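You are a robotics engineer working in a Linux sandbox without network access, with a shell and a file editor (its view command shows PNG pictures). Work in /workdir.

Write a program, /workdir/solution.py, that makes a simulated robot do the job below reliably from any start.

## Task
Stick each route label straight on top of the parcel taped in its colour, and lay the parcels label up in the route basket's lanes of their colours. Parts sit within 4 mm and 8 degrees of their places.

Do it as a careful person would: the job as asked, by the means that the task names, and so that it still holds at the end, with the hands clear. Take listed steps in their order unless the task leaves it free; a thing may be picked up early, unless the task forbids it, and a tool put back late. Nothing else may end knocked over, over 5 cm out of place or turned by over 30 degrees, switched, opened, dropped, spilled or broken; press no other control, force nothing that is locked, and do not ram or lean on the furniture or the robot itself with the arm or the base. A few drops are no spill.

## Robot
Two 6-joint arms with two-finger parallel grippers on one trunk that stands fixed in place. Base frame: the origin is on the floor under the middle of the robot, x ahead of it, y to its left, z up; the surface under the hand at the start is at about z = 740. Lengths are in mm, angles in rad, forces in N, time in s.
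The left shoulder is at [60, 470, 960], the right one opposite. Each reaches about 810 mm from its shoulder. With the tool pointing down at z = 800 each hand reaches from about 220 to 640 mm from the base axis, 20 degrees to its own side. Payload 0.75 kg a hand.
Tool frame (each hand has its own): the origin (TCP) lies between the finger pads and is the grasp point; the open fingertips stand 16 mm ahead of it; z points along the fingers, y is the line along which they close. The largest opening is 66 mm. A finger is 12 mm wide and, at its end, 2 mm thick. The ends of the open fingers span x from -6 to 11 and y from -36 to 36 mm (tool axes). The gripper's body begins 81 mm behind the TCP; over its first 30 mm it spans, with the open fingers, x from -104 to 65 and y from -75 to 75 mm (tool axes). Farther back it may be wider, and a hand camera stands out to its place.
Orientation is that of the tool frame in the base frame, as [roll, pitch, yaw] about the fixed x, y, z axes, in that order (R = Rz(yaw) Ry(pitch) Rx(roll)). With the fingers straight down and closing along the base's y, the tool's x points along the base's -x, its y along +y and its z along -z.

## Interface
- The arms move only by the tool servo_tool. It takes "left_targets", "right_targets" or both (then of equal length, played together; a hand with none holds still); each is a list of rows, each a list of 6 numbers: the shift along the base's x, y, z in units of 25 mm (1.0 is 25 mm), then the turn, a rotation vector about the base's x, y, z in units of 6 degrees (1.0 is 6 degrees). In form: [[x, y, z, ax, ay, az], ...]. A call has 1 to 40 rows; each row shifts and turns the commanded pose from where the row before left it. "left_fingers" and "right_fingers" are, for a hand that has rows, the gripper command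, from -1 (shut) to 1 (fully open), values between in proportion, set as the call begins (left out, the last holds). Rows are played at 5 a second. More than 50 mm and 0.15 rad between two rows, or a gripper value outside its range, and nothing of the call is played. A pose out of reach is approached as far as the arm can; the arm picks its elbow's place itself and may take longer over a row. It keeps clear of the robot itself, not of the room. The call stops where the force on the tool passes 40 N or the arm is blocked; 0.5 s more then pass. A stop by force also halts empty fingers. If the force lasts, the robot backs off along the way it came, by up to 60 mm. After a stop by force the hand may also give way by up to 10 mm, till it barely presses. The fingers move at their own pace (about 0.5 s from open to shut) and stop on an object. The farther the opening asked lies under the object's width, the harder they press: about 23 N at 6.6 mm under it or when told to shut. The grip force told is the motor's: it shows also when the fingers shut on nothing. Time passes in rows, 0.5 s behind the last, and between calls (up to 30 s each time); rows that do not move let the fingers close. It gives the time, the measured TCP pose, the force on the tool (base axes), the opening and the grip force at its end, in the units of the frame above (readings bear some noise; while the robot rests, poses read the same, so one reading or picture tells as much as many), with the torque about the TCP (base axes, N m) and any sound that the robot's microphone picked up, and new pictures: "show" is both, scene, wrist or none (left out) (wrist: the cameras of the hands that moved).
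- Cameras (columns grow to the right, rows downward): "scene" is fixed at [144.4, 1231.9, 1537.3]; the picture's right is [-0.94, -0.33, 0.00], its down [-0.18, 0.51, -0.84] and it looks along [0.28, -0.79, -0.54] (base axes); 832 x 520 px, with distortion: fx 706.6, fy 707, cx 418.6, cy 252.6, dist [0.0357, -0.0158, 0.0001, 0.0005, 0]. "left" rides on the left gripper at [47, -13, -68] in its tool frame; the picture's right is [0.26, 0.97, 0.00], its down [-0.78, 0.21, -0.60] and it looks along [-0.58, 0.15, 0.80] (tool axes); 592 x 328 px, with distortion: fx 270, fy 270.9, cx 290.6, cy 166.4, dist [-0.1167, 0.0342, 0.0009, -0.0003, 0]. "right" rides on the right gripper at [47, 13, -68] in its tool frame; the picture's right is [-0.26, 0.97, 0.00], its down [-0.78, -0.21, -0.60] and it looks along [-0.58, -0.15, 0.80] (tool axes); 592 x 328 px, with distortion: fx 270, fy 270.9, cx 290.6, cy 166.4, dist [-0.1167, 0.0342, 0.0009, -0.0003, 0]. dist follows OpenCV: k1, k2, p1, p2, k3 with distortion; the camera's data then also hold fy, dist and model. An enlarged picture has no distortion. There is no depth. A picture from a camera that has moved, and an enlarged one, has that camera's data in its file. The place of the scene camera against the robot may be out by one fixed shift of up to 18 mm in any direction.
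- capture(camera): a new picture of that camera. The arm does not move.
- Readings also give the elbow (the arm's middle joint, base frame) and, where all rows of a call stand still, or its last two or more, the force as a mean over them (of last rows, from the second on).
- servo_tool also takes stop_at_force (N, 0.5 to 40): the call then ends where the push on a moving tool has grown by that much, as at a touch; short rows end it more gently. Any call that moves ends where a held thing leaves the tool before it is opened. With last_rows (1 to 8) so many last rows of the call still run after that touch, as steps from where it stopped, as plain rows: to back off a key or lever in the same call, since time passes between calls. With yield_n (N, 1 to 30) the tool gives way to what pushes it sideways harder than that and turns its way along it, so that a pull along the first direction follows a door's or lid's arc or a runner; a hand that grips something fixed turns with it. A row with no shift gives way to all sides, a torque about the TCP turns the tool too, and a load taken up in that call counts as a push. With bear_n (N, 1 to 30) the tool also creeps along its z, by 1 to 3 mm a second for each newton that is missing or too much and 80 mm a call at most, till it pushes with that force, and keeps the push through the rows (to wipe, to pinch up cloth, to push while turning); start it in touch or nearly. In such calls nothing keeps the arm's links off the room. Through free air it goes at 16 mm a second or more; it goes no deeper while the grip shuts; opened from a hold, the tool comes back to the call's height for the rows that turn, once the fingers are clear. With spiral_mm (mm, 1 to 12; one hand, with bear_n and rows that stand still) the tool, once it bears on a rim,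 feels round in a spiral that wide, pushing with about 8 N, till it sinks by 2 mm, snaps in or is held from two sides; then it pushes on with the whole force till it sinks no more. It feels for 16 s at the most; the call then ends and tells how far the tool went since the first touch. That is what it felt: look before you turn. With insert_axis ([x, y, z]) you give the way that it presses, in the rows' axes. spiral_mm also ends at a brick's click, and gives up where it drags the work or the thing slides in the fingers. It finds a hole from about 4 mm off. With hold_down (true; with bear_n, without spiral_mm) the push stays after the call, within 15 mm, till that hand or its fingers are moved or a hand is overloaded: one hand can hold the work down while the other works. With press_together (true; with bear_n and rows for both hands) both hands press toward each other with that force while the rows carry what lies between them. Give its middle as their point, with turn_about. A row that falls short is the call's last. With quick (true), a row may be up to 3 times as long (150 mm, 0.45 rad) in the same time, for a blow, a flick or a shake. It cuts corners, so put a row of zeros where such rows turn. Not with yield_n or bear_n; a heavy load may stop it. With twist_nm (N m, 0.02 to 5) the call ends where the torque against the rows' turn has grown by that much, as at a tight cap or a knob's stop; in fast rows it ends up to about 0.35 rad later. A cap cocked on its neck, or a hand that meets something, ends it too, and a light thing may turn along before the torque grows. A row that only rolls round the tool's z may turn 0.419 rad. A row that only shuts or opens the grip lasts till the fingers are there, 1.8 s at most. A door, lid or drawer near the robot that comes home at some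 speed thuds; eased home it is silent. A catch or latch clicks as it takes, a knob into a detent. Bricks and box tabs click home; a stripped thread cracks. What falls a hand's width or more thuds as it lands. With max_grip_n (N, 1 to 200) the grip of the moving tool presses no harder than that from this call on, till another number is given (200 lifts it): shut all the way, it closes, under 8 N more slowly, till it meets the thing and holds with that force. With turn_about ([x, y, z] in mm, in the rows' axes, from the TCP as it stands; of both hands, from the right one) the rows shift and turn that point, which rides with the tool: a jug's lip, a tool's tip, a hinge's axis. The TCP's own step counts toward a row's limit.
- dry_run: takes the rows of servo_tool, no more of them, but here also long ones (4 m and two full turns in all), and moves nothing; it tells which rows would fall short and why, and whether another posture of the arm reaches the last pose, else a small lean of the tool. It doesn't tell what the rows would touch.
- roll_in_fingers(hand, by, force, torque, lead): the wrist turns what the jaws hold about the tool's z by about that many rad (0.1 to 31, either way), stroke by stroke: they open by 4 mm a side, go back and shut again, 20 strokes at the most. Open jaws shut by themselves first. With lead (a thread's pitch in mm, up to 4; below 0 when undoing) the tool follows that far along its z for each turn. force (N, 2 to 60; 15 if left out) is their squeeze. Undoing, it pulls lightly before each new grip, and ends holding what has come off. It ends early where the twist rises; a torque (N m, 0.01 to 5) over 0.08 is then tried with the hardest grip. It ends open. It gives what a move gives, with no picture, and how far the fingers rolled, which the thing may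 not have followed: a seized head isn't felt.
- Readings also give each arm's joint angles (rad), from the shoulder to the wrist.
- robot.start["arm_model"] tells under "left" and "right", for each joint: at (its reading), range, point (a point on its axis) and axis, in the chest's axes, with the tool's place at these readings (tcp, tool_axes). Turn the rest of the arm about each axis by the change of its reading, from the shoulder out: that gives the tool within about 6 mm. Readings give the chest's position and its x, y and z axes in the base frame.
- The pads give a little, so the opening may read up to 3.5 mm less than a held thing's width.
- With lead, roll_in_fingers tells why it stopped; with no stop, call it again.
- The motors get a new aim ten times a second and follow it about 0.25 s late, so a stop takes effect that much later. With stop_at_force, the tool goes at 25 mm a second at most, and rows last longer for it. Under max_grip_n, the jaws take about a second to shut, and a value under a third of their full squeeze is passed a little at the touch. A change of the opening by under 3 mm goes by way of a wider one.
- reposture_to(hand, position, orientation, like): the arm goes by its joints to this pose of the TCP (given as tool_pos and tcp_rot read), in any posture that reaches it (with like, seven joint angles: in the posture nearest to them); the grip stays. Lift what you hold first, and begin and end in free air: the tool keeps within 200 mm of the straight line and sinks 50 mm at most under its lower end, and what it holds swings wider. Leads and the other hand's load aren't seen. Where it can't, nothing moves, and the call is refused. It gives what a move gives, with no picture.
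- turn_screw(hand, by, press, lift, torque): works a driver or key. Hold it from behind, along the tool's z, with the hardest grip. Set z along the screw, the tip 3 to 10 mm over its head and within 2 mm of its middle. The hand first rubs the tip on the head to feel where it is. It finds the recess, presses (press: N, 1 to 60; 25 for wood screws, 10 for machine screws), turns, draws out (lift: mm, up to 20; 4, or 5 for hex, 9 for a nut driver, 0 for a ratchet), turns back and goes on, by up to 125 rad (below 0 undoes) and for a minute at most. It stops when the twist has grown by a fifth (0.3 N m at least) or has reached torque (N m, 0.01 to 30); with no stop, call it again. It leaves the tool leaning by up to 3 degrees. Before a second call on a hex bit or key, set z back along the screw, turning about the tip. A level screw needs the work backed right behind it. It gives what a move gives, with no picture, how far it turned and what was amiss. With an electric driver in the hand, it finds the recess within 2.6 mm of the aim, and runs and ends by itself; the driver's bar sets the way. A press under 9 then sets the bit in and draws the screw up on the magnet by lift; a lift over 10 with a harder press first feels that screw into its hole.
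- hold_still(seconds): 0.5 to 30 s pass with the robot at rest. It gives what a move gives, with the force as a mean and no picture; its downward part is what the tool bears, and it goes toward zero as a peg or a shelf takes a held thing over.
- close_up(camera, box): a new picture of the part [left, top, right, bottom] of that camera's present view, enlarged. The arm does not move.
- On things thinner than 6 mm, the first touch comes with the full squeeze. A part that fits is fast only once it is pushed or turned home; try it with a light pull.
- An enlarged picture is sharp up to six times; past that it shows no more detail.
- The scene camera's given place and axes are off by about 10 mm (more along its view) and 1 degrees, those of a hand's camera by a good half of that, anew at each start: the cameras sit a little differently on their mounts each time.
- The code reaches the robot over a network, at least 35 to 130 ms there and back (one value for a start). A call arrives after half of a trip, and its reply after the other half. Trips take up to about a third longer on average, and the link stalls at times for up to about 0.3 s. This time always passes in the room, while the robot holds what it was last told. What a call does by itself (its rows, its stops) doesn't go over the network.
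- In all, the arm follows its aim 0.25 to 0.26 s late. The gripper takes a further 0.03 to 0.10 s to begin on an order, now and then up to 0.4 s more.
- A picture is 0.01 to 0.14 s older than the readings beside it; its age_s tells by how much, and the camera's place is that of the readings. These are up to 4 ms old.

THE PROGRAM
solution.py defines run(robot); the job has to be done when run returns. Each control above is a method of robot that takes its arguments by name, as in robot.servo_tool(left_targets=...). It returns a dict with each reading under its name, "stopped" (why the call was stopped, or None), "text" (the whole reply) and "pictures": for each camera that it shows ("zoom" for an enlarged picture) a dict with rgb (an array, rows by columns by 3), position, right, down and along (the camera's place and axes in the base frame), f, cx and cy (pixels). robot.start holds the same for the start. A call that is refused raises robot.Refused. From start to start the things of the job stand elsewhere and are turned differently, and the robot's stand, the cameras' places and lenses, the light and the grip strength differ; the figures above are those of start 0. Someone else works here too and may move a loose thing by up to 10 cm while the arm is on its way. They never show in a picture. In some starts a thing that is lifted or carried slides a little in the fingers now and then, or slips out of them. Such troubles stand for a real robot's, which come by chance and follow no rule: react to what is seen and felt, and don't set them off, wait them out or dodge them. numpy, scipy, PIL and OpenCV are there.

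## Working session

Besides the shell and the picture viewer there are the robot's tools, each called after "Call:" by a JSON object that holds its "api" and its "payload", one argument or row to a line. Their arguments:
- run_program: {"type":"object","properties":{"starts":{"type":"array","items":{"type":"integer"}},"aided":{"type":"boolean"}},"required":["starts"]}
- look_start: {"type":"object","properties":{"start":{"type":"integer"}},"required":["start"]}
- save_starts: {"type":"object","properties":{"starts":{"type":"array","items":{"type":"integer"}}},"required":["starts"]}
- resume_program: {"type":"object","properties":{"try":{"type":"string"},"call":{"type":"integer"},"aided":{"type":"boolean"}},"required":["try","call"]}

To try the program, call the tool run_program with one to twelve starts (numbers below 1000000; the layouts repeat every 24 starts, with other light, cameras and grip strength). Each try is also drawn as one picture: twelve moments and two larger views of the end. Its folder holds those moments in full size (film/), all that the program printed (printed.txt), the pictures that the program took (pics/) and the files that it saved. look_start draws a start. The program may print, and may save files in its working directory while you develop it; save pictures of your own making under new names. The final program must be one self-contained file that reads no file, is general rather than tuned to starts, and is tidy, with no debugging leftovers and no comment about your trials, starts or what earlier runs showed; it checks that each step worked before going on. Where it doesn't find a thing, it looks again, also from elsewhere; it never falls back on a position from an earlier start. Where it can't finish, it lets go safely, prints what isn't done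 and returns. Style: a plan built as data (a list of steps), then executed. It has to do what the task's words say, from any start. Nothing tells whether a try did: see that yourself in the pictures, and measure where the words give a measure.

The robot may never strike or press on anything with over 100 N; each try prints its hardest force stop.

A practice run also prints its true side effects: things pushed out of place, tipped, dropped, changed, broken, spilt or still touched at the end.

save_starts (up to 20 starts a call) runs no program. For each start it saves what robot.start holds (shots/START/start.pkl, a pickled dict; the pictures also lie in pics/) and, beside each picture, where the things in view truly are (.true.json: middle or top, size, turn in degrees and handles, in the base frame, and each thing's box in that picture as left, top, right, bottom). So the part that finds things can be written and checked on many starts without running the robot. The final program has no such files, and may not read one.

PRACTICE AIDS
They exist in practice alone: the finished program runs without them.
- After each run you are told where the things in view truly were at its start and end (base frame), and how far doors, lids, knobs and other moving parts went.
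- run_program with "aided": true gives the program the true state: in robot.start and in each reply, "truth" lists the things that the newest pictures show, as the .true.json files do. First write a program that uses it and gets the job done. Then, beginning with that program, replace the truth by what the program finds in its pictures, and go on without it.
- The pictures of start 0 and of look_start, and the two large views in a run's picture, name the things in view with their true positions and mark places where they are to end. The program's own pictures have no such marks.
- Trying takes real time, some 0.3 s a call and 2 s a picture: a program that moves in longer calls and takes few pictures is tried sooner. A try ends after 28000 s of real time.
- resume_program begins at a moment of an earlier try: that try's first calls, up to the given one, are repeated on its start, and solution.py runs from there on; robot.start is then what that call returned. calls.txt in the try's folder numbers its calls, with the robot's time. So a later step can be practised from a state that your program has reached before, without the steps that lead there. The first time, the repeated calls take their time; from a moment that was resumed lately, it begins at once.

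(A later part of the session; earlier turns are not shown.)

```bash
cd /workdir; sed -n 331,600p src/f_job.py; cat src/g_run.py; cat dev/hook.py dev/x5.py
```

```text
    def stroke(self, colour):
        """Draw a parcel by its top a little toward the middle of the bench, or toward more room."""
        def ease(way):
            gap = clearance(apply(parcel.pose, solid_points(parcel.solids[0])) + way, obstacles)
            return min(gap, 25) - 0.3 * np.linalg.norm(parcel.at[:2] + way[:2] - MIDDLE)

        def touching(height):
            spot = apply(self.things[colour].pose, (along, 0, height)) - 0.3 * way
            return fingertips(spot, np.degrees(np.arctan2(*(spot - shoulder(hand.name))[1::-1])), lean)

        parcel = self.things[colour]
        obstacles, free = self.obstacles(parcel), [hand for hand in self.hands if not hand.load]
        way = max((planar(0, 0, 0, angle)[:3, 0] * 36 for angle in range(0, 360, 30)), key=ease)
        for lean, along, hand in itertools.product(range(0, 56, 5), (0, 25, -25), free):
            if self.strain(hand, touching(0), 0, obstacles, 3) < 30:
                break
        else:
            raise Trouble(f"the {colour} parcel is out of reach")
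        self.park(self.other(hand))
        hand.set_width(OPEN, 1)
        hand.travel(touching(35) @ frame((0, 0, -15)))
        self.see(hand, colour)
        hand.set_width(0)
        hand.reach(touching(14), pace=8)
        hand.move(touching(-6 - lean / 10), pace=3)
        hand.move(shifted(hand.pose, way), pace=7)
        hand.rise(50)
        hand.set_width(OPEN)
        self.things[colour] = self.things[colour].guessed_at(shifted(self.things[colour].pose, 0.7 * way))
        if self.look(hand, colour):
            self.find(colour)

    def fetch(self, colour):
        """Bring a parcel to a place where both hands can work on it."""
        self.find()
        for _ in range(8):
            _, station = self.best_station(colour)
            if station is not None:
                break
            self.stroke(colour)
        else:
            raise Trouble(f"there is no room to label the {colour} parcel")
        if not any(np.allclose(station, self.things[colour].pose @ end) for end in (np.eye(4), ABOUT)):
            carry = self.best_fetch(colour, station)
            self.park(self.other(carry.hand))
            self.pick(colour, carry)
            self.put(carry.hand, lambda: carry.goal)
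        parcel = self.things[colour]
        if abs(wrap(yaw_of(parcel.pose) - yaw_of(station))) > 90:
            parcel.pose = parcel.pose @ ABOUT
        self.station = parcel.pose

    # ---- labelling

    def peel(self, colour):
        """Pinch a label's tab and peel it off the dispenser."""
        hand, swing = self.right, self.best_swing(colour)
        self.park(self.left)
        hand.set_width(33, 1)
        hand.travel(self.label(colour) @ at_tab(swing, 70), SIDEWAYS)
        self.see(hand, "dispenser")
        for back in (25, 0, 0):
            hand.reach(self.label(colour) @ at_tab(swing, back), pace=10)
            self.see(hand, "dispenser")
            if np.linalg.norm(between(hand.pose, self.label(colour) @ at_tab(swing))[:3]) < 2.5:
                break
        hand.set_width(0)
        hand.rise(72, pace=8)
        dispenser, view = self.things["dispenser"], hand.view()
        if make_label(colour, self.label(colour)).has_its_colours(view):
            hand.set_width(33)
            raise Trouble(f"the {colour} label stayed on the dispenser")
        self.swing, self.slot = swing, dispenser.slots[colour]
        self.remake(make_dispenser(dispenser.pose, {c: y for c, y in dispenser.slots.items() if c != colour}))
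        hand.load = make_label(colour, np.eye(4))
        hand.grasp = inverse(pinching((0, 0, 0), swing)) @ hanging(PINCH_PITCH + 3, PINCH_DEPTH - LABEL[0] / 2)
        hand.carry()

    def measure_label(self, view, colour, guess, doubt, flat_from=-LABEL[0] / 2):
        """The pose of a label in the frame of its parcel, in a picture whose camera is known."""
        parcel, view.doubt = self.things[colour], np.zeros(6)
        tab = frame((PINCH_DEPTH - LABEL[0] / 2, 0, 0))
        for turn in (0, 20, -20, 40, -40):
            label = make_label(colour, parcel.pose @ guess @ tab @ planar(0, 0, 0, turn) @ inverse(tab), flat_from)
            search(view, label, 20, np.arange(-12, 13, 4), step=2)
            label.doubt = np.array(doubt, float)
            fit(view, [label], reaches=(5, 3.5, 3.5, 2.5, 2, 1.5, 1.5))
            if label.match > 0.5:
                break
        else:
            raise Trouble(f"the {colour} label is not to be seen at its parcel")
        fit(view, [parcel], [make_label(colour, label.pose)], (3.5, 2.5, 2, 2))
        if parcel.sought > 10 and parcel.match < 0.3:
            self.missing.add(colour)
            raise Trouble(f"the {colour} parcel is no longer under its label")
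        return inverse(parcel.pose) @ label.pose

    def on(self, colour, pose):
        return self.things[colour].pose @ pose

    def hover(self, colour, gap, slope=PINCH_PITCH + 3, back=0.0):
        """The right tool, with the label's far end that far above and short of its place."""
        return self.on(colour, shifted(hovering(gap, slope), (-back, 0, 0))) @ inverse(self.right.grasp)

    def meet(self, colour):
        """Bring the label up to its parcel, and the left hand's camera over the far end."""
        left, right = self.left, self.right
        self.park(left)
        branch = right.easy_branch(self.on(colour, laying(8, self.swing)))
        right.travel(self.hover(colour, 40, back=60), branch, within=6)
        self.see(right, colour)
        left.set_width(OPEN, 1)
        left.travel(self.on(colour, fingertips((45, 0, 70), 0, PRESS_LEAN)), within=8)
        self.see(left, colour)
        left.reach(self.on(colour, fingertips((PRESS_AT, 0, 40), 0, PRESS_LEAN)), pace=15, within=4)
        self.see(left, colour)
        self.remake(make_parcel(colour, self.things[colour].pose, covered=True))
        right.reach(self.hover(colour, 20, back=30), self.hover(colour, 16), pace=12, within=4)

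    def aim(self, colour):
        """Steer the label's far end to just above its place; gives the label's slope."""
        right = self.right
        for attempt in range(8):
            guess = inverse(self.things[colour].pose) @ right.pose @ right.grasp
            place = self.measure_label(self.left.view(), colour, guess, HANGING)
            right.grasp = inverse(right.pose) @ self.on(colour, place)
            slope = np.degrees(np.arcsin(-place[2, 0]))
            miss = between(place, hovering(6.5, slope))
            if attempt and (np.abs(miss) < np.array([2.5, 2, 2.8, 2.5, 2.5, 2]) * (1 + attempt / 10)).all():
                return slope
            right.move(nudged(right.pose, 0.8 * between(right.pose, self.hover(colour, 6.5, slope))), pace=4)
        raise Trouble(f"the {colour} label does not come to its place")

    def end_miss(self, colour, chord):
        """How far a label's far end, which touches the parcel, lies from its place."""
        view, bent = self.left.view(), hovering(0, 1.5 * chord - PINCH_PITCH / 2)
        place = self.measure_label(view, colour, bent, TOUCHING, 8)
        end, goal = (apply(self.on(colour, pose), (LABEL[0] / 2, 0, 0)) for pose in (place, np.eye(4)))
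        return view.onto_level([view.project(end)[0]], goal[2])[0] - goal

    def lay(self, colour, slope):
        """Touch the label's far end down and lower the rest on an arc about it. The end slides
        till the label lies nearly flat, and is steered for so long."""
        def on_arc(chord):
            now, first = np.radians([chord, slope])
            way = np.array([np.cos(first) - np.cos(now), 0, np.sin(now) - np.sin(first)])
            return shifted(start, (LABEL[0] - PINCH_DEPTH) * self.things[colour].pose[:3, :3] @ way)

        right, start = self.right, self.hover(colour, 0, slope)
        right.follow([self.hover(colour, 6.5, slope), self.hover(colour, 2, slope), on_arc(slope - 4)])
        for before, chord in itertools.pairwise((slope - 4, 30, 26, 23, 20)):
            right.follow([on_arc(before), on_arc(chord)])
            miss = self.end_miss(colour, chord)
            start = shifted(start, (between(on_arc(chord), right.pose)[:3] - miss) * (1, 1, 0))
        right.follow([on_arc(chord) for chord in (20, 17.5, 15, 12.5, 10)])

    def release(self, colour):
        """Press the label's far end on, and draw the other hand's fingers off the tab."""
        left, right, axes = self.left, self.right, self.things[colour].pose[:3, :3]
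        left.set_width(0)
        for height, pace in ((14, 8), (8, 4), (-4, 3)):
            left.move(self.on(colour, fingertips((PRESS_AT, 0, height), 0, PRESS_LEAN)), pace=pace)
        right.load = None
        right.set_width(8)
        right.move(*(shifted(right.pose, axes @ way) for way in ((-12, 0, 0), (-34, 0, 4))), pace=4)
        right.move(shifted(right.pose, axes @ (-40, 0, 40)))
        left.rise(50)

    def stick(self, colour):
        """Lay the label on its parcel and leave it there."""
        self.remake(make_parcel(colour, self.things[colour].pose))
        if apart(self.things[colour].pose, self.station) > 25:
            self.fetch(colour)
        self.meet(colour)
        self.lay(colour, self.aim(colour))
        self.release(colour)
        self.stuck[colour] = np.eye(4)

    def view_label(self, colour, flat_from):
        """Measure from above how a label lies on its parcel."""
        self.left.set_width(OPEN, 1)
        self.left.travel(self.on(colour, fingertips((-12, 0, 45))))
        view, pose = self.see(self.left, colour), self.things[colour].pose
        if Thing("tape", pose, marks=[(colour, (x, 0, 0)) for x in (-20, -10, 0, 10)]).has_its_colours(view):
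            self.right.set_width(0)
            self.right.load = make_label(colour, self.right.pose @ self.right.grasp)
            raise Trouble(f"the {colour} label has stayed on the fingers", back=1)
        self.stuck[colour] = self.measure_label(view, colour, self.stuck[colour], FLAT, flat_from)
        self.remake(make_parcel(colour, self.things[colour].pose, True, self.stuck[colour]))

    def smooth(self, colour):
        """Dab the label down from end to end, along its middle and along its sides."""
        self.park(self.right)
        for opening in (0, 26):
            self.view_label(colour, 0)
            self.left.set_width(opening)
            dabs = [self.on(colour, self.stuck[colour]) @ fingertips((x, 0, z))
                    for x in np.linspace(30, -35, 7) for z in (14, 14, 4, -5.5, -5.5, 14, 14)]
            self.left.reach(dabs[0], pace=15, within=3)
            self.left.move(*dabs)
        self.view_label(colour, -LABEL[0] / 2)

    # ---- filing

    def off_lane(self, colour):
        return misfit(inverse(self.lane(colour)) @ self.things[colour].pose)

    def file(self, colour, slacks=(2.3, 2.6, 3.0, TOLERANCE)):
        """Lay a labelled parcel in the middle of its lane. Each further go allows more slack."""
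        for go, slack in enumerate(slacks, 1):
            if self.off_lane(colour) < slack:
                break
            carry = self.best_filing(colour, self.things[colour].pose)
            if carry.hand is None and self.off_lane(colour) > 20:
                self.fetch(colour)
                self.park(self.right)
                carry = self.best_filing(colour, self.things[colour].pose)
            if carry.hand is None or go == len(slacks):
                if self.off_lane(colour) < TOLERANCE:
                    break
                raise Trouble(f"the {colour} parcel cannot be brought to the middle of its lane")
            way = inverse(self.lane(colour)) @ carry.goal
            if self.off_lane(colour) > 20:
                carry.hand.set_width(OPEN, 1)
                for height in (85, 45):
                    carry.hand.travel(shifted(self.lane(colour) @ way @ carry.grasp, UP * height))
                    self.see(carry.hand, "basket")
            self.pick(colour, carry)
            self.put(carry.hand, lambda: self.lane(colour) @ way, within=1.1)
        self.things[colour].doubt = FIRM

    def inspect(self, colour):
        """Look at a filed parcel once more, and set it right if it has shifted."""
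        carry = self.best_filing(colour, self.lane(colour))
        self.left.travel(shifted(carry.goal @ carry.grasp, UP * 70) if carry.hand else self.overlook())
        self.things[colour].doubt = 2 * KNOWN
        self.see(self.left, colour)
        self.file(colour, (3.0, 3.0, TOLERANCE))

    # ---- leaving off

    def let_go(self):
        """Put back whatever the hands hold."""
        self.recover()
        if self.right.load:
            slot = self.things["dispenser"].pose @ frame((0, self.slot, 0))
            self.park(self.left)
            self.right.travel(shifted(slot @ at_tab(self.swing), UP * 72), SIDEWAYS)
            self.right.move(slot @ at_tab(self.swing), pace=6)
            self.right.load = None
            self.right.set_width(20)
            self.right.move(slot @ at_tab(self.swing, 50), pace=6)

    def retire(self):
        for hand in self.hands:
            hand.clear(100)
# ---------------------------------------------------------------- the plan

ATTEMPTS = 5
PER_PARCEL = ("fetch", "peel", "stick", "smooth", "file")


def execute(job, plan):
    """Work through (step, *arguments)s, trying again after trouble; gives the reason if a step
    never works."""
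    troubles, at, reason = collections.Counter(), 0, None
    while at < len(plan):
        step, *arguments = plan[at]
        try:
            if reason:
                job.recover()
            getattr(job, step)(*arguments)
            at, reason = at + 1, None
        except (Trouble, job.robot.Refused) as trouble:
            reason = f"{step}: {trouble}"
            troubles[step] += 1
            if troubles[step] == ATTEMPTS:
                return reason
            at -= getattr(trouble, "back", 0)
    return None


def run(robot):
    job, undone = Job(robot), {}
    reason = execute(job, [("survey",)])
    if reason:
        print(f"No parcel is done ({reason}).")
        return
    colours = job.order()
    plan = [(colour, [(step, colour) for step in PER_PARCEL]) for colour in colours]
    plan += [(colour, [("inspect", colour)]) for colour in colours]
    for colour, steps in plan:
        reason = colour not in undone and execute(job, steps)
        if reason:
            undone[colour] = reason
            execute(job, [("let_go",)])
            if STOP_EARLY: break
    execute(job, [("retire",)])
    for colour, place in job.stuck.items():
        if misfit(place) > TOLERANCE:
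            undone.setdefault(colour, "its label is not straight on its middle")
    for colour, reason in undone.items():
        print(f"The {colour} parcel is not done ({reason}).")


# ======================= dev hook
import pickle, time, traceback
np.set_printoptions(precision=1, suppress=True, linewidth=200)
LOG=[]; TRUTH={}; NPIC=[0]
def draw(view,things,k=1.5,gamma=.75,reach=2):
    im=cv2.resize(view.rgb,None,fx=k,fy=k,interpolation=cv2.INTER_CUBIC); im=np.uint8(255*(im/255)**gamma)
    cs,_=cv2.findContours(view.hidden,cv2.RETR_LIST,cv2.CHAIN_APPROX_SIMPLE); cv2.drawContours(im,[np.int32(c*k) for c in cs],-1,(0,255,255),1)
    for t in things:
        P,ac,_,sc,off=find_edges(view,t,things,reach)
        if not len(P): continue
        for u,o,s in zip(view.project(P)[0],off,sc):
            c=(255,0,0) if np.isnan(o) else (0,255,0) if abs(o)<2.5*np.hypot(.35,.5/s) else (255,0,255)
            cv2.circle(im,tuple(np.int32(((u+.5)*k-.5)*16)),16,c,-1,cv2.LINE_AA,4)
    return im
class Spy:
    def __init__(s,r): s.r=r; s.start=r.start; s.Refused=r.Refused; s.note(r.start); s.n=0
    def note(s,rep):
        for t in rep.get('truth') or []: TRUTH[t['name']]=t
    def __getattr__(s,n):
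        f=getattr(s.r,n)
        def g(**k):
            rep=f(**k); s.note(rep); s.n+=1; s.last=rep
            if rep.get('stopped'): print('   [stop]',s.n,rep['stopped'][:150])
            return rep
        return g
def tp(name):
    n={'basket':'route basket','dispenser':'label dispenser'}.get(name,name+'-taped parcel' if name in PARCELS else name)
    t=TRUTH.get(n)
    if t is None: return None
    T=planar(*t['centre'],t['yaw']+90)
    return T@frame((-35,0,0)) if name=='dispenser' else T
_view=Eye.view; NV=[0]; _DUMP=open('looks.pkl','wb')
def view_(self,part=None):
    v=_view(self,part); NV[0]+=1; b=self.bench
    td=lambda t: None if t is None else {k:(x.astype(np.float32) if k=='edges' else x) for k,x in t.__dict__.items()}
    import zlib
    pickle.dump(zlib.compress(pickle.dumps(dict(n=NV[0],L=NPIC[0]+1,eye=self.name,part=part,view={k:x for k,x in v.__dict__.items() if k not in('rgb','image')},
        things={n:td(t) for n,t in b.things.items()},anchored=b.anchored,reading={k:x for k,x in b.reading.items() if k not in('pictures','truth','text')},truth=dict(TRUTH),
        eyes={e.name:dict(error=e.error,lens=e.lens,doubt=e.doubt,grasp=getattr(e,'grasp',None),sure_at=getattr(e,'sure_at',None),errors=getattr(e,'errors',None),turning=getattr(e,'turning',None),load=td(e.load)) for e in (b.scene,*b.hands)},job={k:getattr(b,k) for k in ('stuck','swing','known_bench','missing','taken_from','station','slot')},scene_at=b.robot.start['pictures']['scene']['position']))),_DUMP); _DUMP.flush()
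    return v
Eye.view=view_
_look=Bench.look
def look(self,eye,*names,**k):
    e0=eye.error.copy(); r=_look(self,eye,*names,**k); v=self.last_view; NPIC[0]+=1
    ts=list(self.things.values())+[h.load for h in self.hands if h.load and h.load.name not in PARCELS and 0]
    cv2.imwrite(f'L{NPIC[0]:03d}_{eye.name}.jpg',draw(v,ts,k=1.5 if eye.name!='scene' else 1.1)[...,::-1])
    print(f' L{NPIC[0]} c{self.robot.n} {eye.name} missed {r} err {eye.error}',' '.join(f'{t.name[:3]}:{t.found}/{t.sought}~{t.match:.2f}' for t in ts if t.name in names or t in self.last_seen))
    return r
Bench.look=look
def report(job):
    out=[]
    for n,t in job.things.items():
        T=tp(n)
        if T is not None: d=t.at-T[:3,3]; out.append(f'{n[:3]}({d[0]:.0f},{d[1]:.0f},{wrap(yaw_of(t.pose)-yaw_of(T),180 if n in PARCELS else 360):.1f})')
    print(' map-truth',' '.join(out))
_ml=Job.measure_label; _mk=make_label; LAST=[None]
def make_label(*a,**k): LAST.append(_mk(*a,**k)); return LAST[-1]
def ml(self,view,colour,*a):
    LAST.clear()
    if view is not self.last_view: NPIC[0]+=1; print(f' L{NPIC[0]} c{self.robot.n}',end='')
    try:
        p=_ml(self,view,colour,*a); t=self.things[colour]; print(f'   label on parcel {p[:2,3]} {yaw_of(p):.1f} m{LAST[0].found}/{LAST[0].sought} p{t.found}/{t.sought}',end=' '); return p
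    finally:
        if LAST: cv2.imwrite(f'L{NPIC[0]:03d}_label.jpg',draw(view,[LAST[0],self.things[colour]])[...,::-1])
        print('true',rel_label(colour))
Job.measure_label=ml
STOP_EARLY=True
def rel_label(c):
    a,b=tp(c),tp(c+' route label')
    if a is None or b is None: return None
    p=inverse(a)@b
    if abs(yaw_of(p))>90: p=planar(0,0,0,180)@p
    return np.r_[p[:2,3],p[2,3]-PARCELS[c][2]/2,yaw_of(p)]
def rel_lane(c):
    a,b=tp('basket'),tp(c)
    if a is None or b is None: return None
    p=inverse(a)@b; return np.r_[p[0,3],p[1,3]-lane_offset(c),b[2,3]-TABLE-PARCELS[c][2]/2,yaw_of(p)]
import builtins,sys
_LOGF=open('log.txt','w')
def print(*a,**k): builtins.print(*a,**k,file=_LOGF,flush=True)
def say(*a): print(*a); builtins.print(*a)

def traced(name):
    f=getattr(Job,name)
    def g(self,*a):
        print('==',name,*a,'t',self.reading['time'],'c',self.robot.n,'wall',round(time.time()-T0))
        try: r=f(self,*a)
        except Exception as e: print('!!',name,*a,repr(e),'' if isinstance(e,(Trouble,self.robot.Refused)) else traceback.format_exc()); TROUBLES.append(f'{name} {a} L{NPIC[0]}: {e}'[:150]); raise
        if name=='file': print('RESULT',a[0],'label',rel_label(a[0]),'lane',rel_lane(a[0]),'own',between(self.lane(a[0]),self.things[a[0]].pose)[:2]@self.lane(a[0])[:2,:2])
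        if name=='survey': report(self)
        if name=='order': print(r)
        return r
    g.__name__=name; g.__doc__=f.__doc__; setattr(Job,name,g)
T0=time.time(); TROUBLES=[]
for _n in ('survey','order','fetch','stroke','peel','stick','smooth','file','recover','inspect','let_go','retire'):
    if hasattr(Job,_n): traced(_n)
_servo=Hand.servo
def servo_(self,rows,**k):
    r=_servo(self,rows,**k)
    for l in self.bench.reading['text'].replace('; ','\n').split('\n'):
        if 'out of reach' in l: print('   [short]',self.robot.n,l[:260]); break
    return r
Hand.servo=servo_
_follow=Hand.follow
def follow_(self,poses): _follow(self,poses); print('      follow',between(poses[-1],self.pose))
Hand.follow=follow_
_em=Job.end_miss
def em_(self,c,chord): r=_em(self,c,chord); print('      end_miss',chord,r@self.things[c].pose[:3,:3]); return r
Job.end_miss=em_
_settle=Hand.settle
def settle_(self,g,w):
    a=between(g,self.pose); n=self.robot.n; _settle(self,g,w); print('      settle',w,a[[0,1,2,5]],'->',between(g,self.pose)[[0,1,2,5]],self.robot.n-n,'F',self.sense('wrist_force'))
Hand.settle=settle_
_reach=Hand.reach
def reach_(self,*p,**k):
    try: _reach(self,*p,**k)
    except Trouble: print('      HELD',between(self.pose,p[-1]),self.joints.tolist(),self.bench.reading['text'][:700]); raise
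Hand.reach=reach_
_rp=Hand.reposture
def rp_(self,pose,branch,splits=2):
    if splits<2: print('      [split]',self.name,self.robot.n,self.joints.tolist())
    _rp(self,pose,branch,splits)
Hand.reposture=rp_
_run=run
def brief(c):
    a,b=rel_label(c),rel_lane(c)
    return c[:3]+('' if a is None or abs(a).max()>40 else ' L%.0f,%.0f,%.0f'%tuple(a[[0,1,3]]))+('' if b is None or abs(b[:2]).max()>40 else ' P%.0f,%.0f,%.0f'%(*b[:2],wrap(b[3],180)))
def run(robot):
    try: _run(Spy(robot))
    except Exception: print(traceback.format_exc()); say(traceback.format_exc()[-400:])
    for t in TROUBLES[:5]: say(t)
    say('wall',round(time.time()-T0),*map(brief,PARCELS))
```

```bash
cd /workdir; cat dev/rp.py dev/res.py dev/sub.py dev/sum.py dev/m.py; cat dev/x6.py; ls dev runs | head -150
```

```text
"replay looks of a run offline"
import glob,json,pickle,sys,zlib,os,time
exec(open('/workdir/dev/dbg.py').read())
for f in sorted(glob.glob('/workdir/src/[e-z]_*.py')): exec(open(f).read())
def looks(run):
    run=glob.glob(f'/workdir/runs/{run}*')[0]; out=[]
    pics=[p for p in sorted(glob.glob(run+'/pics/*.png'),key=lambda p:int(os.path.basename(p).split('_')[0])) if not os.path.basename(p).startswith('000_')]
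    with open(run+'/looks.pkl','rb') as f:
        while True:
            try: d=pickle.loads(zlib.decompress(pickle.load(f)))
            except EOFError: break
            d['pic']=pics[d['n']-1] if d['n']<=len(pics) else None; out.append(d)
    return {d['L']:d for d in out}
def mk(d):
    if d is None: return None
    t=Thing.__new__(Thing); t.__dict__.update(d); t.edges=t.edges.astype(float); return t
class FR: pass
def restore(d):
    r=FR(); r.start={'pictures':{'scene':{'position':d['scene_at']}}}
    job=Job(r); job.reading=d['reading']; job.anchored=d['anchored']; job.things={n:mk(t) for n,t in d['things'].items()}
    for e in (job.scene,*job.hands):
        for k,x in d['eyes'][e.name].items(): setattr(e,k,copy.copy(x))
        e.load=mk(e.load)
        if e.load and e.load.name in job.things: e.load=job.things[e.load.name]
    eye={e.name:e for e in (job.scene,*job.hands)}[d['eye']]
    def view(part=None):
        v=View.__new__(View); v.__dict__.update(copy.deepcopy(d['view'])); v.rgb=cv2.imread(d['pic'])[...,::-1].copy(); v.image=cv2.GaussianBlur(features(v.rgb),(0,0),0.8); return v
    eye.view=view
    return job,eye
def tp(d,name):
    n={'basket':'route basket','dispenser':'label dispenser'}.get(name,name+'-taped parcel' if name in PARCELS else name)
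    t=d['truth'].get(n)
    return None if t is None else planar(*t['centre'],t['yaw']+90)
"res.py RUN L experiment: build solution.py that restores the job as it was at look L; the experiment defines go(job)"
import sys,subprocess,base64,re
exec(open('/workdir/dev/rp.py').read())
run,l,x=sys.argv[1],int(sys.argv[2]),sys.argv[3]
d=looks(run)[l]; d.pop('view'); folder=glob.glob(f'/workdir/runs/{run}*')[0]
call=int(re.search(rf' L{l} c(\d+)',open(folder+'/log.txt').read()).group(1))
j=json.load(open(folder+'/pics/000_scene.json'))
st=int(folder.split('start')[-1]); pic=dict(start(st%24)['pictures']['scene']); pic.pop('rgb')
for k in pic:
    if k in j: pic[k]=j[k]
d['scene_pic']=pic
open('/workdir/dev/_r.py','w').write(f'''
import base64,zlib
STATE=pickle.loads(zlib.decompress(base64.b64decode({base64.b64encode(zlib.compress(pickle.dumps(d)))!r})))
def mk(d):
    if d is None: return None
    t=Thing.__new__(Thing); t.__dict__.update(d); t.edges=t.edges.astype(float); return t
def run(robot):
    d=STATE; r=Spy(robot); r.start=dict(r.start); r.start['pictures']=dict(scene=dict(d['scene_pic'],rgb=np.zeros((520,832,3),np.uint8))); r.n={call-1}
    job=Job(r); job.anchored=d['anchored']; job.things={{n:mk(t) for n,t in d['things'].items()}}
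    job.reading=r.hold_still(seconds=0.5)
    for k,v in d.get('job',{{}}).items(): setattr(job,k,v)
    for e in (job.scene,*job.hands):
        for k,x in d['eyes'][e.name].items(): setattr(e,k,x)
        e.load=mk(e.load)
        if e.load and e.load.name in job.things: e.load=job.things[e.load.name]
    try: go(job)
    except Exception: print(traceback.format_exc()); say(traceback.format_exc()[-300:])
'''+open(f'/workdir/dev/{x}.py').read())
subprocess.run(['/workdir/dev/b.sh','_r']); print(os.path.basename(folder),'call',call-1)
import os
os.chdir('/workdir/src')
def sub(f,a,b):
    s=open(f).read(); assert s.count(a)==1,(f,s.count(a),a); open(f,'w').write(s.replace(a,b))
def cut(f,a,b,new):
    "replace from a up to (not including) b"
    s=open(f).read(); i=s.index(a); j=len(s) if b is None else s.index(b,i); open(f,'w').write(s[:i]+new+s[j:])
"summary of runs: troubles and own measures"
import sys,glob,re
for run in sorted(sum((glob.glob(f'/workdir/runs/{a}*') for a in sys.argv[1:]),[])):
    print('---',run.split('/')[-1]); L=open(run+'/log.txt').read().split('\n'); last='';n='';fol='';out=[]
    for l in L:
        m=re.match(r' L(\d+)',l)
        if m: n=m.group(1)
        m=re.search(r'label on parcel \[(.*?)\] (\S+)',l)
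        if m: last=' '.join(m.group(1).split())+' '+m.group(2)
        if 'follow' in l: fol=' '.join(l.split('[')[1].split()[:3])
        if l.startswith('!!') or '[stop]' in l: print('  ',f'L{n}',l[:120].replace('Trouble',''))
        if l.startswith('RESULT'):
            w=re.sub(r'\s+',' ',l).replace('[ ','[').split('own'); 
            if w[0].split()[1] not in out: out.append(w[0].split()[1]); print('  ',w[0][7:10],'label',last,'| follow',fol,'| lane',w[0].split('lane')[1],'own',w[1])
"montage: m.py out cols scale files..."
import sys
from PIL import Image,ImageDraw
out,cols,w=sys.argv[1],int(sys.argv[2]),int(sys.argv[3]); fs=sys.argv[4:]
ims=[Image.open(f).convert('RGB') for f in fs]
ims=[m.resize((w,int(m.height*w/m.width)),Image.LANCZOS) for m in ims]
h=max(m.height for m in ims); rows=(len(ims)+cols-1)//cols
W=Image.new('RGB',(cols*w,rows*h))
for i,(m,f) in enumerate(zip(ims,fs)):
    ImageDraw.Draw(m).text((3,3),f.split('/')[-1],fill=(255,255,0)); W.paste(m,((i%cols)*w,(i//cols)*h))
W.save('/workdir/tmp/'+out+'.png')
def go(job):
    np.set_printoptions(precision=2,suppress=True)
    r=job.right; rb=job.robot; c='purple'
    r.set_width(0); r.rise(72,pace=8); r.rise(40,pace=20)
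    r.load = make_label(c, np.eye(4)); r.grasp = inverse(pinching((0, 0, 0), 0)) @ hanging(PINCH_PITCH + 3, PINCH_DEPTH - LABEL[0] / 2); r.carry()
    def steer(q):
        t=job.reading['time']
        way=np.linspace(r.joints,q,int(np.abs(q-r.joints).max()/0.06)+2)
        rows=[between(a,b) for a,b in itertools.pairwise(pose_for('right',j) for j in way)]
        r.servo(rows); say(len(rows),round(job.reading['time']-t,1),q,r.joints-q,job.reading['stopped'])
    home=r.joints
    park=joints_for('right',nudged(r.raised(PARKED['right'],60),-r.error),-1)[0]
    for x,y,h,back in ((398,119,90,park),(360,20,75,home),(343,182,90,park),(380,40,60,home),(460,80,60,park),(320,60,105,home)):
        job.things[c].pose=planar(x,y,786,h)
        goal=r.raised(job.hover(c,40,back=60),60)
        steer(joints_for('right',nudged(goal,-r.error),1)[0]); steer(back)
    job.things[c].pose=planar(360,20,786,75); goal=r.raised(job.hover(c,40,back=60),60)
    steer(joints_for('right',nudged(goal,-r.error),-1)[0]); steer(park)
dev:
_r.py
b.sh
dbg.py
e1.py
e2.py
e3.py
e4.py
e5.py
e6.py
ev.py
evc.py
hook.py
kin.py
lib0.py
m.py
res.py
rp.py
sub.py
sum.py
t1.py
t10.py
t11.py
t12.py
t13.py
t14.py
t15.py
t16.py
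t17.py
t18.py
t19.py
t2.py
t20.py
t21.py
t22.py
t23.py
t24.py
t25.py
t26.py
t27.py
t3.py
t4.py
t5.py
t6.py
t7.py
t8.py
t9.py
x1.py
x2.py
x3.py
x4.py
x5.py
x6.py
x7.py

runs:
002_start1
004_start3
005_start3
006_start3
007_start3
008_start3
009_start3
010_start3
011_start16
011_start2
011_start20
011_start22
011_start3
011_start6
012_start3
013_start3
014_start3
015_start3
016_start3
017_start3
018_start3
019_start3
020_start3
020_start30
020_start57
021_start3
022_start3
023_start3
024_start3
025_start3
026_start0
026_start1
026_start2
026_start5
027_start0
028_start0
028_start1
028_start2
028_start5
028_start7
028_start8
029_start0
030_start0
031_start4
031_start5
031_start8
032_start0
032_start11
032_start16
032_start17
032_start22
032_start5
033_start16
034_start16
035_start16
036_start0
036_start10
036_start12
036_start13
036_start14
036_start15
036_start16
036_start18
036_start3
036_start4
036_start6
036_start9
037_start1
037_start10
037_start17
037_start19
037_start2
037_start20
037_start21
037_start23
037_start4
037_start6
037_start7
037_start8
038_start6
039_start10
040_start10
041_start10
```

```bash
cd /workdir; ls runs/037_start7 | head -80; grep -n "==\|!!" runs/037_start7/log.txt; python3 dev/sum.py 037
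```

```text
L001_scene.jpg
L002_scene.jpg
L003_left.jpg
L004_scene.jpg
L005_left.jpg
L006_left.jpg
L007_left.jpg
L008_left.jpg
L009_left.jpg
L010_left.jpg
L011_left.jpg
L012_right.jpg
L013_right.jpg
L014_right.jpg
L015_right.jpg
L016_left.jpg
L017_left.jpg
L018_label.jpg
L019_label.jpg
L020_label.jpg
L021_label.jpg
L022_label.jpg
L023_label.jpg
L024_label.jpg
L025_label.jpg
L025_left.jpg
L026_label.jpg
L026_left.jpg
L027_label.jpg
L027_left.jpg
L028_left.jpg
L029_left.jpg
L030_left.jpg
L031_left.jpg
L032_left.jpg
L033_left.jpg
L034_left.jpg
L035_left.jpg
L036_left.jpg
L037_scene.jpg
L038_left.jpg
L039_left.jpg
L040_left.jpg
L041_left.jpg
L042_left.jpg
L043_left.jpg
L044_left.jpg
L045_right.jpg
L046_right.jpg
L047_right.jpg
L048_right.jpg
L049_left.jpg
L050_left.jpg
L051_scene.jpg
L052_scene.jpg
L053_left.jpg
L054_left.jpg
L055_left.jpg
L056_left.jpg
L057_left.jpg
L058_left.jpg
L059_left.jpg
L060_right.jpg
L061_left.jpg
L062_left.jpg
L063_label.jpg
L064_label.jpg
L065_label.jpg
L066_label.jpg
L067_label.jpg
L068_label.jpg
L069_label.jpg
L069_left.jpg
L070_label.jpg
L070_left.jpg
L071_label.jpg
L071_left.jpg
L072_left.jpg
L073_left.jpg
L074_left.jpg
1:== survey t 0.0 c 0 wall 0
6:== order t 20.1 c 10 wall 35
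8:== fetch orange t 20.1 c 10 wall 140
20:== peel orange t 81.5 c 38 wall 237
24:== stick orange t 101.7 c 52 wall 273
45:== smooth orange t 142.2 c 91 wall 358
52:== file orange t 183.2 c 110 wall 406
66:== fetch yellow t 227.8 c 149 wall 466
78:== peel yellow t 268.6 c 180 wall 521
82:== stick yellow t 285.8 c 195 wall 547
86:!! stick yellow Trouble('the yellow has been moved') 
87:== recover t 297.0 c 204 wall 568
89:== stick yellow t 310.6 c 211 wall 586
90:== fetch yellow t 310.6 c 211 wall 586
121:== smooth yellow t 397.2 c 281 wall 721
128:== file yellow t 437.6 c 299 wall 767
142:== fetch purple t 473.6 c 328 wall 819
154:== peel purple t 504.8 c 354 wall 867
158:== stick purple t 519.8 c 365 wall 892
178:== smooth purple t 557.2 c 400 wall 962
185:== file purple t 598.1 c 419 wall 1009
199:== fetch red t 637.1 c 452 wall 1065
211:== peel red t 663.7 c 476 wall 1101
215:== stick red t 680.2 c 488 wall 1118
236:== smooth red t 717.5 c 525 wall 1160
243:== file red t 758.5 c 544 wall 1187
257:== fetch green t 800.9 c 576 wall 1230
269:== peel green t 842.2 c 605 wall 1272
271:!! peel green Trouble('the right camera does not see the dispenser where it was') 
272:== recover t 853.2 c 613 wall 1286
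274:== peel green t 862.3 c 619 wall 1294
276:!! peel green Trouble('the right camera does not see the dispenser where it was') 
277:== recover t 869.2 c 624 wall 1301
279:== peel green t 878.6 c 630 wall 1308
281:!! peel green Trouble('the right camera does not see the dispenser where it was') 
282:== recover t 884.6 c 634 wall 1313
284:== peel green t 893.3 c 640 wall 1320
286:!! peel green Trouble('the right camera does not see the dispenser where it was') 
287:== recover t 899.3 c 644 wall 1326
289:== peel green t 907.8 c 650 wall 1332
291:!! peel green Trouble('the right camera does not see the dispenser where it was') 
292:== let_go t 913.8 c 654 wall 1338
293:== recover t 913.8 c 654 wall 1338
295:== retire t 922.2 c 660 wall 1345
--- 037_start1
   red label -1.4 0.8 0.6 | follow -0.7 -1.2 -1.6 | lane  [1.6 -1. 4. 180. ]  own  [-0.3 -0.4]
   yel label -0.9 0.6 0.2 | follow -0.6 -0.6 -0.1 | lane  [1.3 -0.5 4. 0. ]  own  [-0.2 -1.4]
   L72    [stop] 274 stopped in row 6 (left hand): the held thing left the tool; the commanded pose is now the measured one
   L72 !! fetch purple ('the left hand was held up on its way') 
   pur label -2. -0.2 -0.3 | follow -0. 0.2 4.2 | lane  [0.8 -0.3 4. -1. ]  own  [-0.4 -0.7]
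   ora label -0.6 1.7 0.1 | follow -0.2 0.7 1.6 | lane  [0.4 0.2 3.5 0. ]  own  [-0. -0.3]
   gre label -0.2 0.1 -0.0 | follow 0.3 -0.1 0.1 | lane  [2. 0.2 4. 180. ]  own  [0.7 0. ]
--- 037_start10
   L15 !! stick purple Refused('it found no way there; nothing moved') 
   L16 !! stick purple Refused('it found no way there; nothing moved') 
   L17 !! stick purple Refused('it found no way there; nothing moved') 
   L18 !! stick purple Refused('it found no way there; nothing moved') 
   L19 !! stick purple Refused('it found no way there; nothing moved') 
--- 037_start17
   L13 !! stick purple Refused('it found no way there; nothing moved') 
   L14 !! stick purple Refused('it found no way there; nothing moved') 
   L15 !! stick purple Refused('it found no way there; nothing moved') 
   L16 !! stick purple Refused('it found no way there; nothing moved') 
   L17 !! stick purple Refused('it found no way there; nothing moved') 
--- 037_start19
   pur label -0.6 -0.6 0.1 | follow 0.2 -0.6 -0.7 | lane  [0.5 0.9 4. 180. ]  own  [-0.2 0.7]
   yel label -0.3 -0.9 0.3 | follow 0.9 -0.1 0.7 | lane  [-1.4 -0.9 4. 180. ]  own  [-1.5 -0.2]
   red label -0.2 -0.3 0.4 | follow -0.8 0.4 -0.4 | lane  [-0.8 0.1 4. 0. ]  own  [-0.9 0.3]
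   ora label -0.9 0.7 0.7 | follow -0.3 -0.8 -0.7 | lane  [-0.2 -0.1 3.5 180. ]  own  [-1.4 -0.2]
   gre label -0.8 -0.4 -0.2 | follow -0.7 1.4 0.5 | lane  [1. 1. 4. 0.]  own  [-0. 1.1]
--- 037_start2
   L21 !! stick green ('the green has been moved') 
   L31 !! stick green ('the green has been moved') 
   gre label -0.7 -1.1 0.3 | follow 0.6 -0.9 -1.1 | lane  [-1.7 2.3 4. -180. ]  own  [-0.1 1.6]
   yel label -0.5 -0.4 0.5 | follow -1. 0.3 0.5 | lane  [0.4 -1.2 4. -0. ]  own  [0.5 0. ]
   pur label -0.2 0.6 0.2 | follow -0. 0.3 1.8 | lane  [1.4 -0.1 4. -0. ]  own  [1.2 -0.7]
   red label -0.7 1.5 0.7 | follow -0.9 0.1 -0.3 | lane  [1.1 -0.4 4. -0. ]  own  [0.4 0.4]
   ora label -0. 0.1 0.3 | follow -0.9 -0.8 -2.4 | lane  [0. 1.2 3.5 -180. ]  own  [0.5 0.7]
--- 037_start20
   gre label -2.2 0.3 -0.1 | follow 0.4 -0.4 0.2 | lane  [-1.9 -1.2 4. 179. ]  own  [-0.5 -1.3]
   L37 !! peel yellow ('the right camera does not see the dispenser where it was') 
   yel label -1.1 -2.5 -0.3 | follow -0.7 -0.3 0.2 | lane  [1.6 -0.6 4. 179. ]  own  [0.1 -0.6]
   red label -0.3 -0.6 -0.7 | follow -0.5 0.4 1.2 | lane  [0.1 -0.4 4. 0. ]  own  [-1.6 -0.5]
   pur label -0.4 -0.2 -0.2 | follow 0.5 -0.3 0.9 | lane  [0.5 -0.2 4. 180. ]  own  [-0.2 -0.3]
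   ora label -0.8 -0.3 -0.7 | follow -1.1 0.4 0.2 | lane  [-1.1 0.3 3.5 180. ]  own  [0.3 -0.2]
--- 037_start21
   L5 !! fetch green ('the green has been moved') 
   gre label -1.3 -0.3 -0.7 | follow -0.2 -0.3 -0.1 | lane  [0.1 -1. 4. 180. ]  own  [-0.9 -1. ]
   yel label -0.2 -0.7 -0.5 | follow 0.1 -1.3 -0.2 | lane  [0.8 0.2 4. 0. ]  own  [-0.8 0. ]
   pur label -0.1 -0.1 0.1 | follow -0.2 -0.5 0.9 | lane  [0.2 -1.2 4. 0. ]  own  [-0.3 -0.8]
   red label 0.4 0.1 -0.4 | follow -0.6 -0.1 -0.6 | lane  [2.6 0.5 4. -1. ]  own  [0.8 0.5]
   ora label -0.4 -0.2 -0.2 | follow 0.1 -0.5 0.9 | lane  [0.3 0.7 3.5 180. ]  own  [0.4 0.8]
--- 037_start23
   yel label -0.5 -0.1 0.3 | follow -0.2 -1.7 -1.5 | lane  [0.8 0.3 4. -180. ]  own  [0.1 -0.2]
   pur label -0.7 -0.6 0.3 | follow 0. -0.4 0.1 | lane  [0.3 0.6 4. 1. ]  own  [-1. -0.2]
   red label -1.2 -0.1 0.6 | follow 0.3 -0. 0.2 | lane  [-1.6 -1. 4. -180. ]  own  [-1.4 -0.8]
   ora label -0.7 0.1 0.5 | follow -0.8 -0.6 0.5 | lane  [1.8 2. 3.5 -180. ]  own  [1.7 1.2]
   gre label -0.5 -0. -0.0 | follow -0.1 -0.2 -0. | lane  [0.1 1. 4. -180. ]  own  [-1. 0.4]
--- 037_start4
   pur label -0.1 0.1 0.3 | follow 0.3 -0.2 0.3 | lane  [-2.1 0.3 4. -0. ]  own  [-0.9 0.3]
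   yel label -0.5 0.1 0.2 | follow -0.4 -0.7 0.3 | lane  [0.8 0.3 4. 180. ]  own  [0.4 0.6]
   red label -2.3 0.9 0.1 | follow -0.5 -1. -1. | lane  [1.1 -0.6 4. -0. ]  own  [0.4 -0.1]
   ora label -1.1 0.8 0.4 | follow -0.9 0.3 -0.6 | lane  [-2.6 -1. 3.5 179. ]  own  [0. -1.1]
   gre label 0.4 0.4 0.0 | follow -0.2 -0.2 0.7 | lane  [0.7 -1.9 4. -1. ]  own  [0.6 -1.7]
--- 037_start6
   L20 !! stick red ('the red label is not to be seen at its parcel') 
   L25 !! stick red ('the red label is not to be seen at its parcel') 
   L30 !! stick red ('the red label is not to be seen at its parcel') 
   L35 !! stick red ('the red label is not to be seen at its parcel') 
   L40 !! stick red ('the red label is not to be seen at its parcel') 
--- 037_start7
   ora label -0.2 0.1 -0.7 | follow -0. -0.4 0.4 | lane  [0.2 -0.2 3.5 0. ]  own  [0.2 -1.4]
   L50 !! stick yellow ('the yellow has been moved') 
   yel label -0. 0.1 0.2 | follow 0.1 -0.6 0.7 | lane  [1.9 0. 4. 180. ]  own  [0.7 -0.2]
   pur label 0. -0.5 -0.2 | follow -0.2 -0.8 0.3 | lane  [0.1 -0.1 4. 0. ]  own  [-1. 0.3]
   red label -0.4 0.2 -0.3 | follow 0. -0.7 -0.6 | lane  [-0.2 1.2 4. 0. ]  own  [-1.1 1.2]
   L154 !! peel green ('the right camera does not see the dispenser where it was') 
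   L156 !! peel green ('the right camera does not see the dispenser where it was') 
   L158 !! peel green ('the right camera does not see the dispenser where it was') 
   L160 !! peel green ('the right camera does not see the dispenser where it was') 
   L162 !! peel green ('the right camera does not see the dispenser where it was') 
--- 037_start8
   L5 !! fetch red ('the red has been moved') 
   L8 !! fetch red ('the red has been moved') 
   red label -0.7 -1.3 0.3 | follow -0.3 0.2 1.6 | lane  [1.1 -0.3 4. 0. ]  own  [0.4 0.3]
   yel label -0.9 -1.5 0.0 | follow 0.5 0.6 1.4 | lane  [1.6 -0.6 4. 0. ]  own  [0.2 -1. ]
   pur label -1. 0.2 -0.2 | follow -0.4 0.7 0.5 | lane  [1.4 0.8 4. 180. ]  own  [0.6 0.6]
   ora label -0.3 -1.3 -0.5 | follow 0. -0.3 0.4 | lane  [-0.1 0.4 3.5 180. ]  own  [-1.2 -0.5]
   gre label -1.2 0.3 0.1 | follow 0.3 0.8 0.8 | lane  [1. 0.1 4. -1. ]  own  [-0.1 -0.9]
```

View /workdir/start0/pics/000_scene.png

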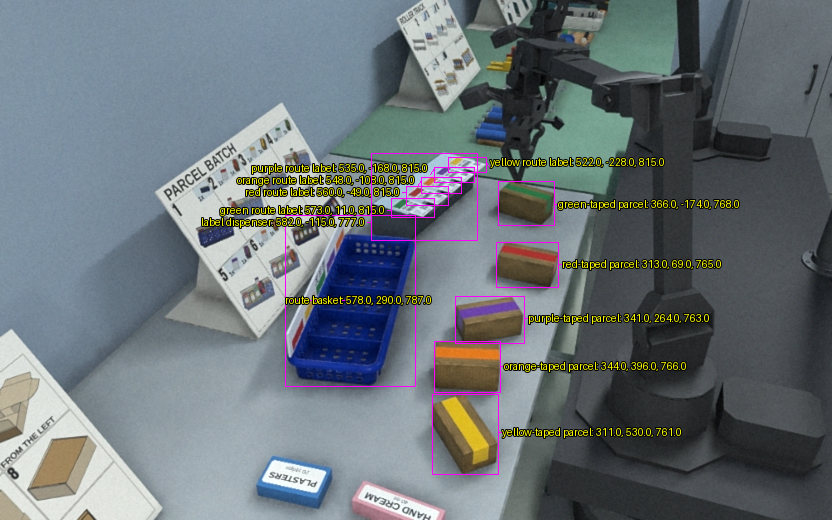

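```bash
cd /workdir; sed -n 1,45p runs/037_start6/log.txt | cut -c1-200; ls runs/037_start6/pics | sed -n 10,30p; ls runs/037_start6 runs/037_start6/film| grep -v "^L"; python3 dev/m.py a 2 800 runs/037_start7/L154_right.jpg runs/037_start6/L012_right.jpg runs/037_start6/L014_right.jpg $(ls runs/037_start6/pics/*right.png | sed -n 5p)
```

```text
== survey t 0.0 c 0 wall 0
 L1 c3 scene missed ['red', 'yellow', 'purple', 'orange'] err [-1.5 -4.3 10.3  0.4  0.  -0. ] bas:216/254~0.85 dis:270/276~0.95 gre:131/139~0.93
 L2 c8 scene missed ['red', 'yellow', 'purple', 'orange'] err [-0.5 -4.1 11.2  0.4  0.2 -0.1] bas:154/156~0.99 dis:272/278~0.95 gre:121/139~0.85
 L3 c9 scene missed ['red'] err [ 2.5 -4.1  9.1  0.6  0.5 -0.1] bas:348/362~0.96 dis:39/44~0.75 yel:106/106~1.00 pur:96/123~0.58 ora:93/102~0.89
 L4 c10 scene missed [] err [ 2.4 -5.9 13.7  0.5  0.6 -0.2] bas:316/332~0.95 dis:236/243~0.92 gre:124/139~0.87 yel:106/106~1.00 pur:97/112~0.65 ora:97/102~0.94 red:112/112~1.00
 L5 c12 left missed [] err [ 0.   0.   1.2 -3.1  0.4 -0.4] bas:366/367~0.98 yel:29/29~1.00
 map-truth bas(0,0,0.7) dis(5,1,0.3) gre(4,1,0.8) yel(-2,-0,0.4) pur(1,0,-0.1) ora(-1,0,0.2) red(2,0,0.5)
== order t 24.4 c 12 wall 85
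['red', 'purple', 'yellow', 'orange', 'green']
== fetch red t 24.4 c 12 wall 145
 L6 c13 scene missed [] err [ 6.4 -7.7 14.9  0.4  0.6 -0.2] bas:325/370~0.88 dis:270/276~0.95 gre:136/139~0.97 yel:105/106~0.99 pur:96/112~0.62 ora:94/102~0.90 red:112/112~1.00
 L7 c16 left missed [] err [ 0.6  3.1  2.1 -2.6  1.7  0.5] bas:67/72~0.80 dis:39/40~0.92 gre:131/131~1.00 red:98/98~1.00
 L8 c19 left missed [] err [-0.1  2.4  2.5 -2.2  1.4  0.4] bas:19/23~0.83 gre:94/100~0.92 red:81/81~1.00
      settle 2.0 [-0.6  1.6 32.9  0.1] -> [-0.6  1.6 32.9  0.1] 0 F [-3.7, 6.1, 0.8]
 L9 c27 left missed [] err [ 1.1  1.1  3.3 -2.3  1.4  0.4] gre:37/40~0.85
 L10 c29 left missed [] err [ 1.9  1.1  3.2 -2.3  1.3  0.4] gre:33/34~0.94
 L11 c31 left missed [] err [ 2.2  1.2  2.9 -2.2  1.3  0.5] gre:34/35~0.95
      settle 2.5 [ 0.4 -0.3 10.4  0.1] -> [ 0.4 -0.3 10.4  0.1] 0 F [1.5, -0.8, 1.4]
 L12 c33 left missed [] err [ 2.   1.1  2.7 -2.2  1.3  0.5] gre:28/28~1.00
      settle 4.0 [-0.4 -0.5  0.5  0.2] -> [-0.4 -0.5  0.5  0.2] 0 F [-2.3, 1.4, 6.9]
 L13 c37 left missed [] err [ 1.6  0.8  3.2 -2.3  1.7  0.4] gre:73/73~1.00 red:54/79~0.51
== peel red t 75.1 c 37 wall 219
 L14 c43 right missed [] err [3.1 1.3 2.1 0.5 0.2 0.3] dis:133/134~1.00 gre:20/20~1.00
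 L15 c46 right missed [] err [3.2 1.9 1.3 0.5 0.1 0.4] dis:125/128~0.98
 L16 c48 right missed [] err [3.2 2.6 1.5 0.4 0.1 0.4] dis:93/100~0.95
== stick red t 98.3 c 51 wall 251
 L17 c54 right missed [] err [-0.1  1.7  4.3  0.2  0.6 -0.5] bas:93/97~0.99 red:108/118~0.68
 L18 c57 left missed [] err [ 4.  -2.2  7.6 -3.   1.1  0.5] bas:98/98~1.00 gre:31/32~0.96 pur:32/32~1.00 red:49/65~0.75
 L19 c59 left missed [] err [ 4.5 -2.9  7.3 -2.6  1.2  0.9] bas:60/60~1.00 gre:31/35~0.70 red:71/81~0.85
 L20 c61true [  39.6 -210.7   25.   -67. ]
!! stick red Trouble('the red label is not to be seen at its parcel') 
== recover t 111.0 c 61 wall 270
 L21 c69 scene missed [] err [ 5.3 -8.5 14.2  0.5  0.5 -0.2] bas:323/362~0.89 dis:229/248~0.90 gre:83/84~0.99 yel:105/106~0.99 pur:107/123~0.65 ora:96/102~0.93 red:91/93~0.97
== stick red t 124.2 c 69 wall 287
 L22 c72 right missed [] err [ 1.7  2.   4.   0.2  0.7 -0.5] bas:96/97~1.00 red:109/117~0.77
 L23 c75 left missed [] err [ 4.2 -2.8  7.2 -2.7  1.2  0.7] bas:91/92~1.00 gre:32/34~0.93 pur:32/33~0.96 red:65/78~0.80
 L24 c77 left missed [] err [ 4.8 -2.9  7.  -2.5  1.2  0.9] bas:67/67~1.00 gre:34/35~0.93 red:71/80~0.87
 L25 c80true [  39.6 -210.7   25.   -67. ]
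!! stick red Trouble('the red label is not to be seen at its parcel') 
== recover t 138.5 c 80 wall 306
 L26 c88 scene missed [] err [ 5.1 -8.8 13.9  0.5  0.5 -0.2] bas:322/362~0.89 dis:229/248~0.90 gre:82/85~0.96 yel:105/106~0.99 pur:107/123~0.65 ora:97/102~0.94 red:91/93~0.97
== stick red t 151.5 c 88 wall 322
 L27 c91 right missed [] err [ 1.5  1.8  4.   0.3  0.7 -0.5] bas:100/101~0.98 red:109/118~0.68
 L28 c94 left missed [] err [ 4.1 -3.   7.3 -2.7  1.2  0.7] bas:90/90~1.00 gre:32/34~0.93 pur:33/33~1.00 red:63/76~0.80
 L29 c96 left missed [] err [ 4.6 -3.1  7.1 -2.5  1.2  0.9] bas:67/67~1.00 gre:34/35~0.93 red:70/80~0.85
002_right.png
003_scene.json
003_scene.png
010_zoom.json
010_zoom.png
011_zoom.json
011_zoom.png
012_zoom.json
012_zoom.png
015_left.json
015_left.png
016_scene.json
016_scene.png
020_left.json
020_left.png
023_left.json
023_left.png
033_left.json
033_left.png
035_left.json
035_left.png
runs/037_start6:
calls.txt
film
film.png
log.txt
looks.pkl
pics
printed.txt
solution.py

runs/037_start6/film:
00_0s.png
01_13s.png
02_51s.png
03_68s.png
04_88s.png
05_104s.png
06_124s.png
07_152s.png
08_170s.png
09_197s.png
10_228s.png
11_246s.pngTraceback (most recent call last):
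  File "/workdir/dev/m.py", line 5, in <module>
    ims=[Image.open(f).convert('RGB') for f in fs]
         ~~~~~~~~~~^^^
    fp = builtins.open(filename, "rb")
FileNotFoundError: [Errno 2] No such file or directory: 'runs/037_start6/L012_right.jpg'
```

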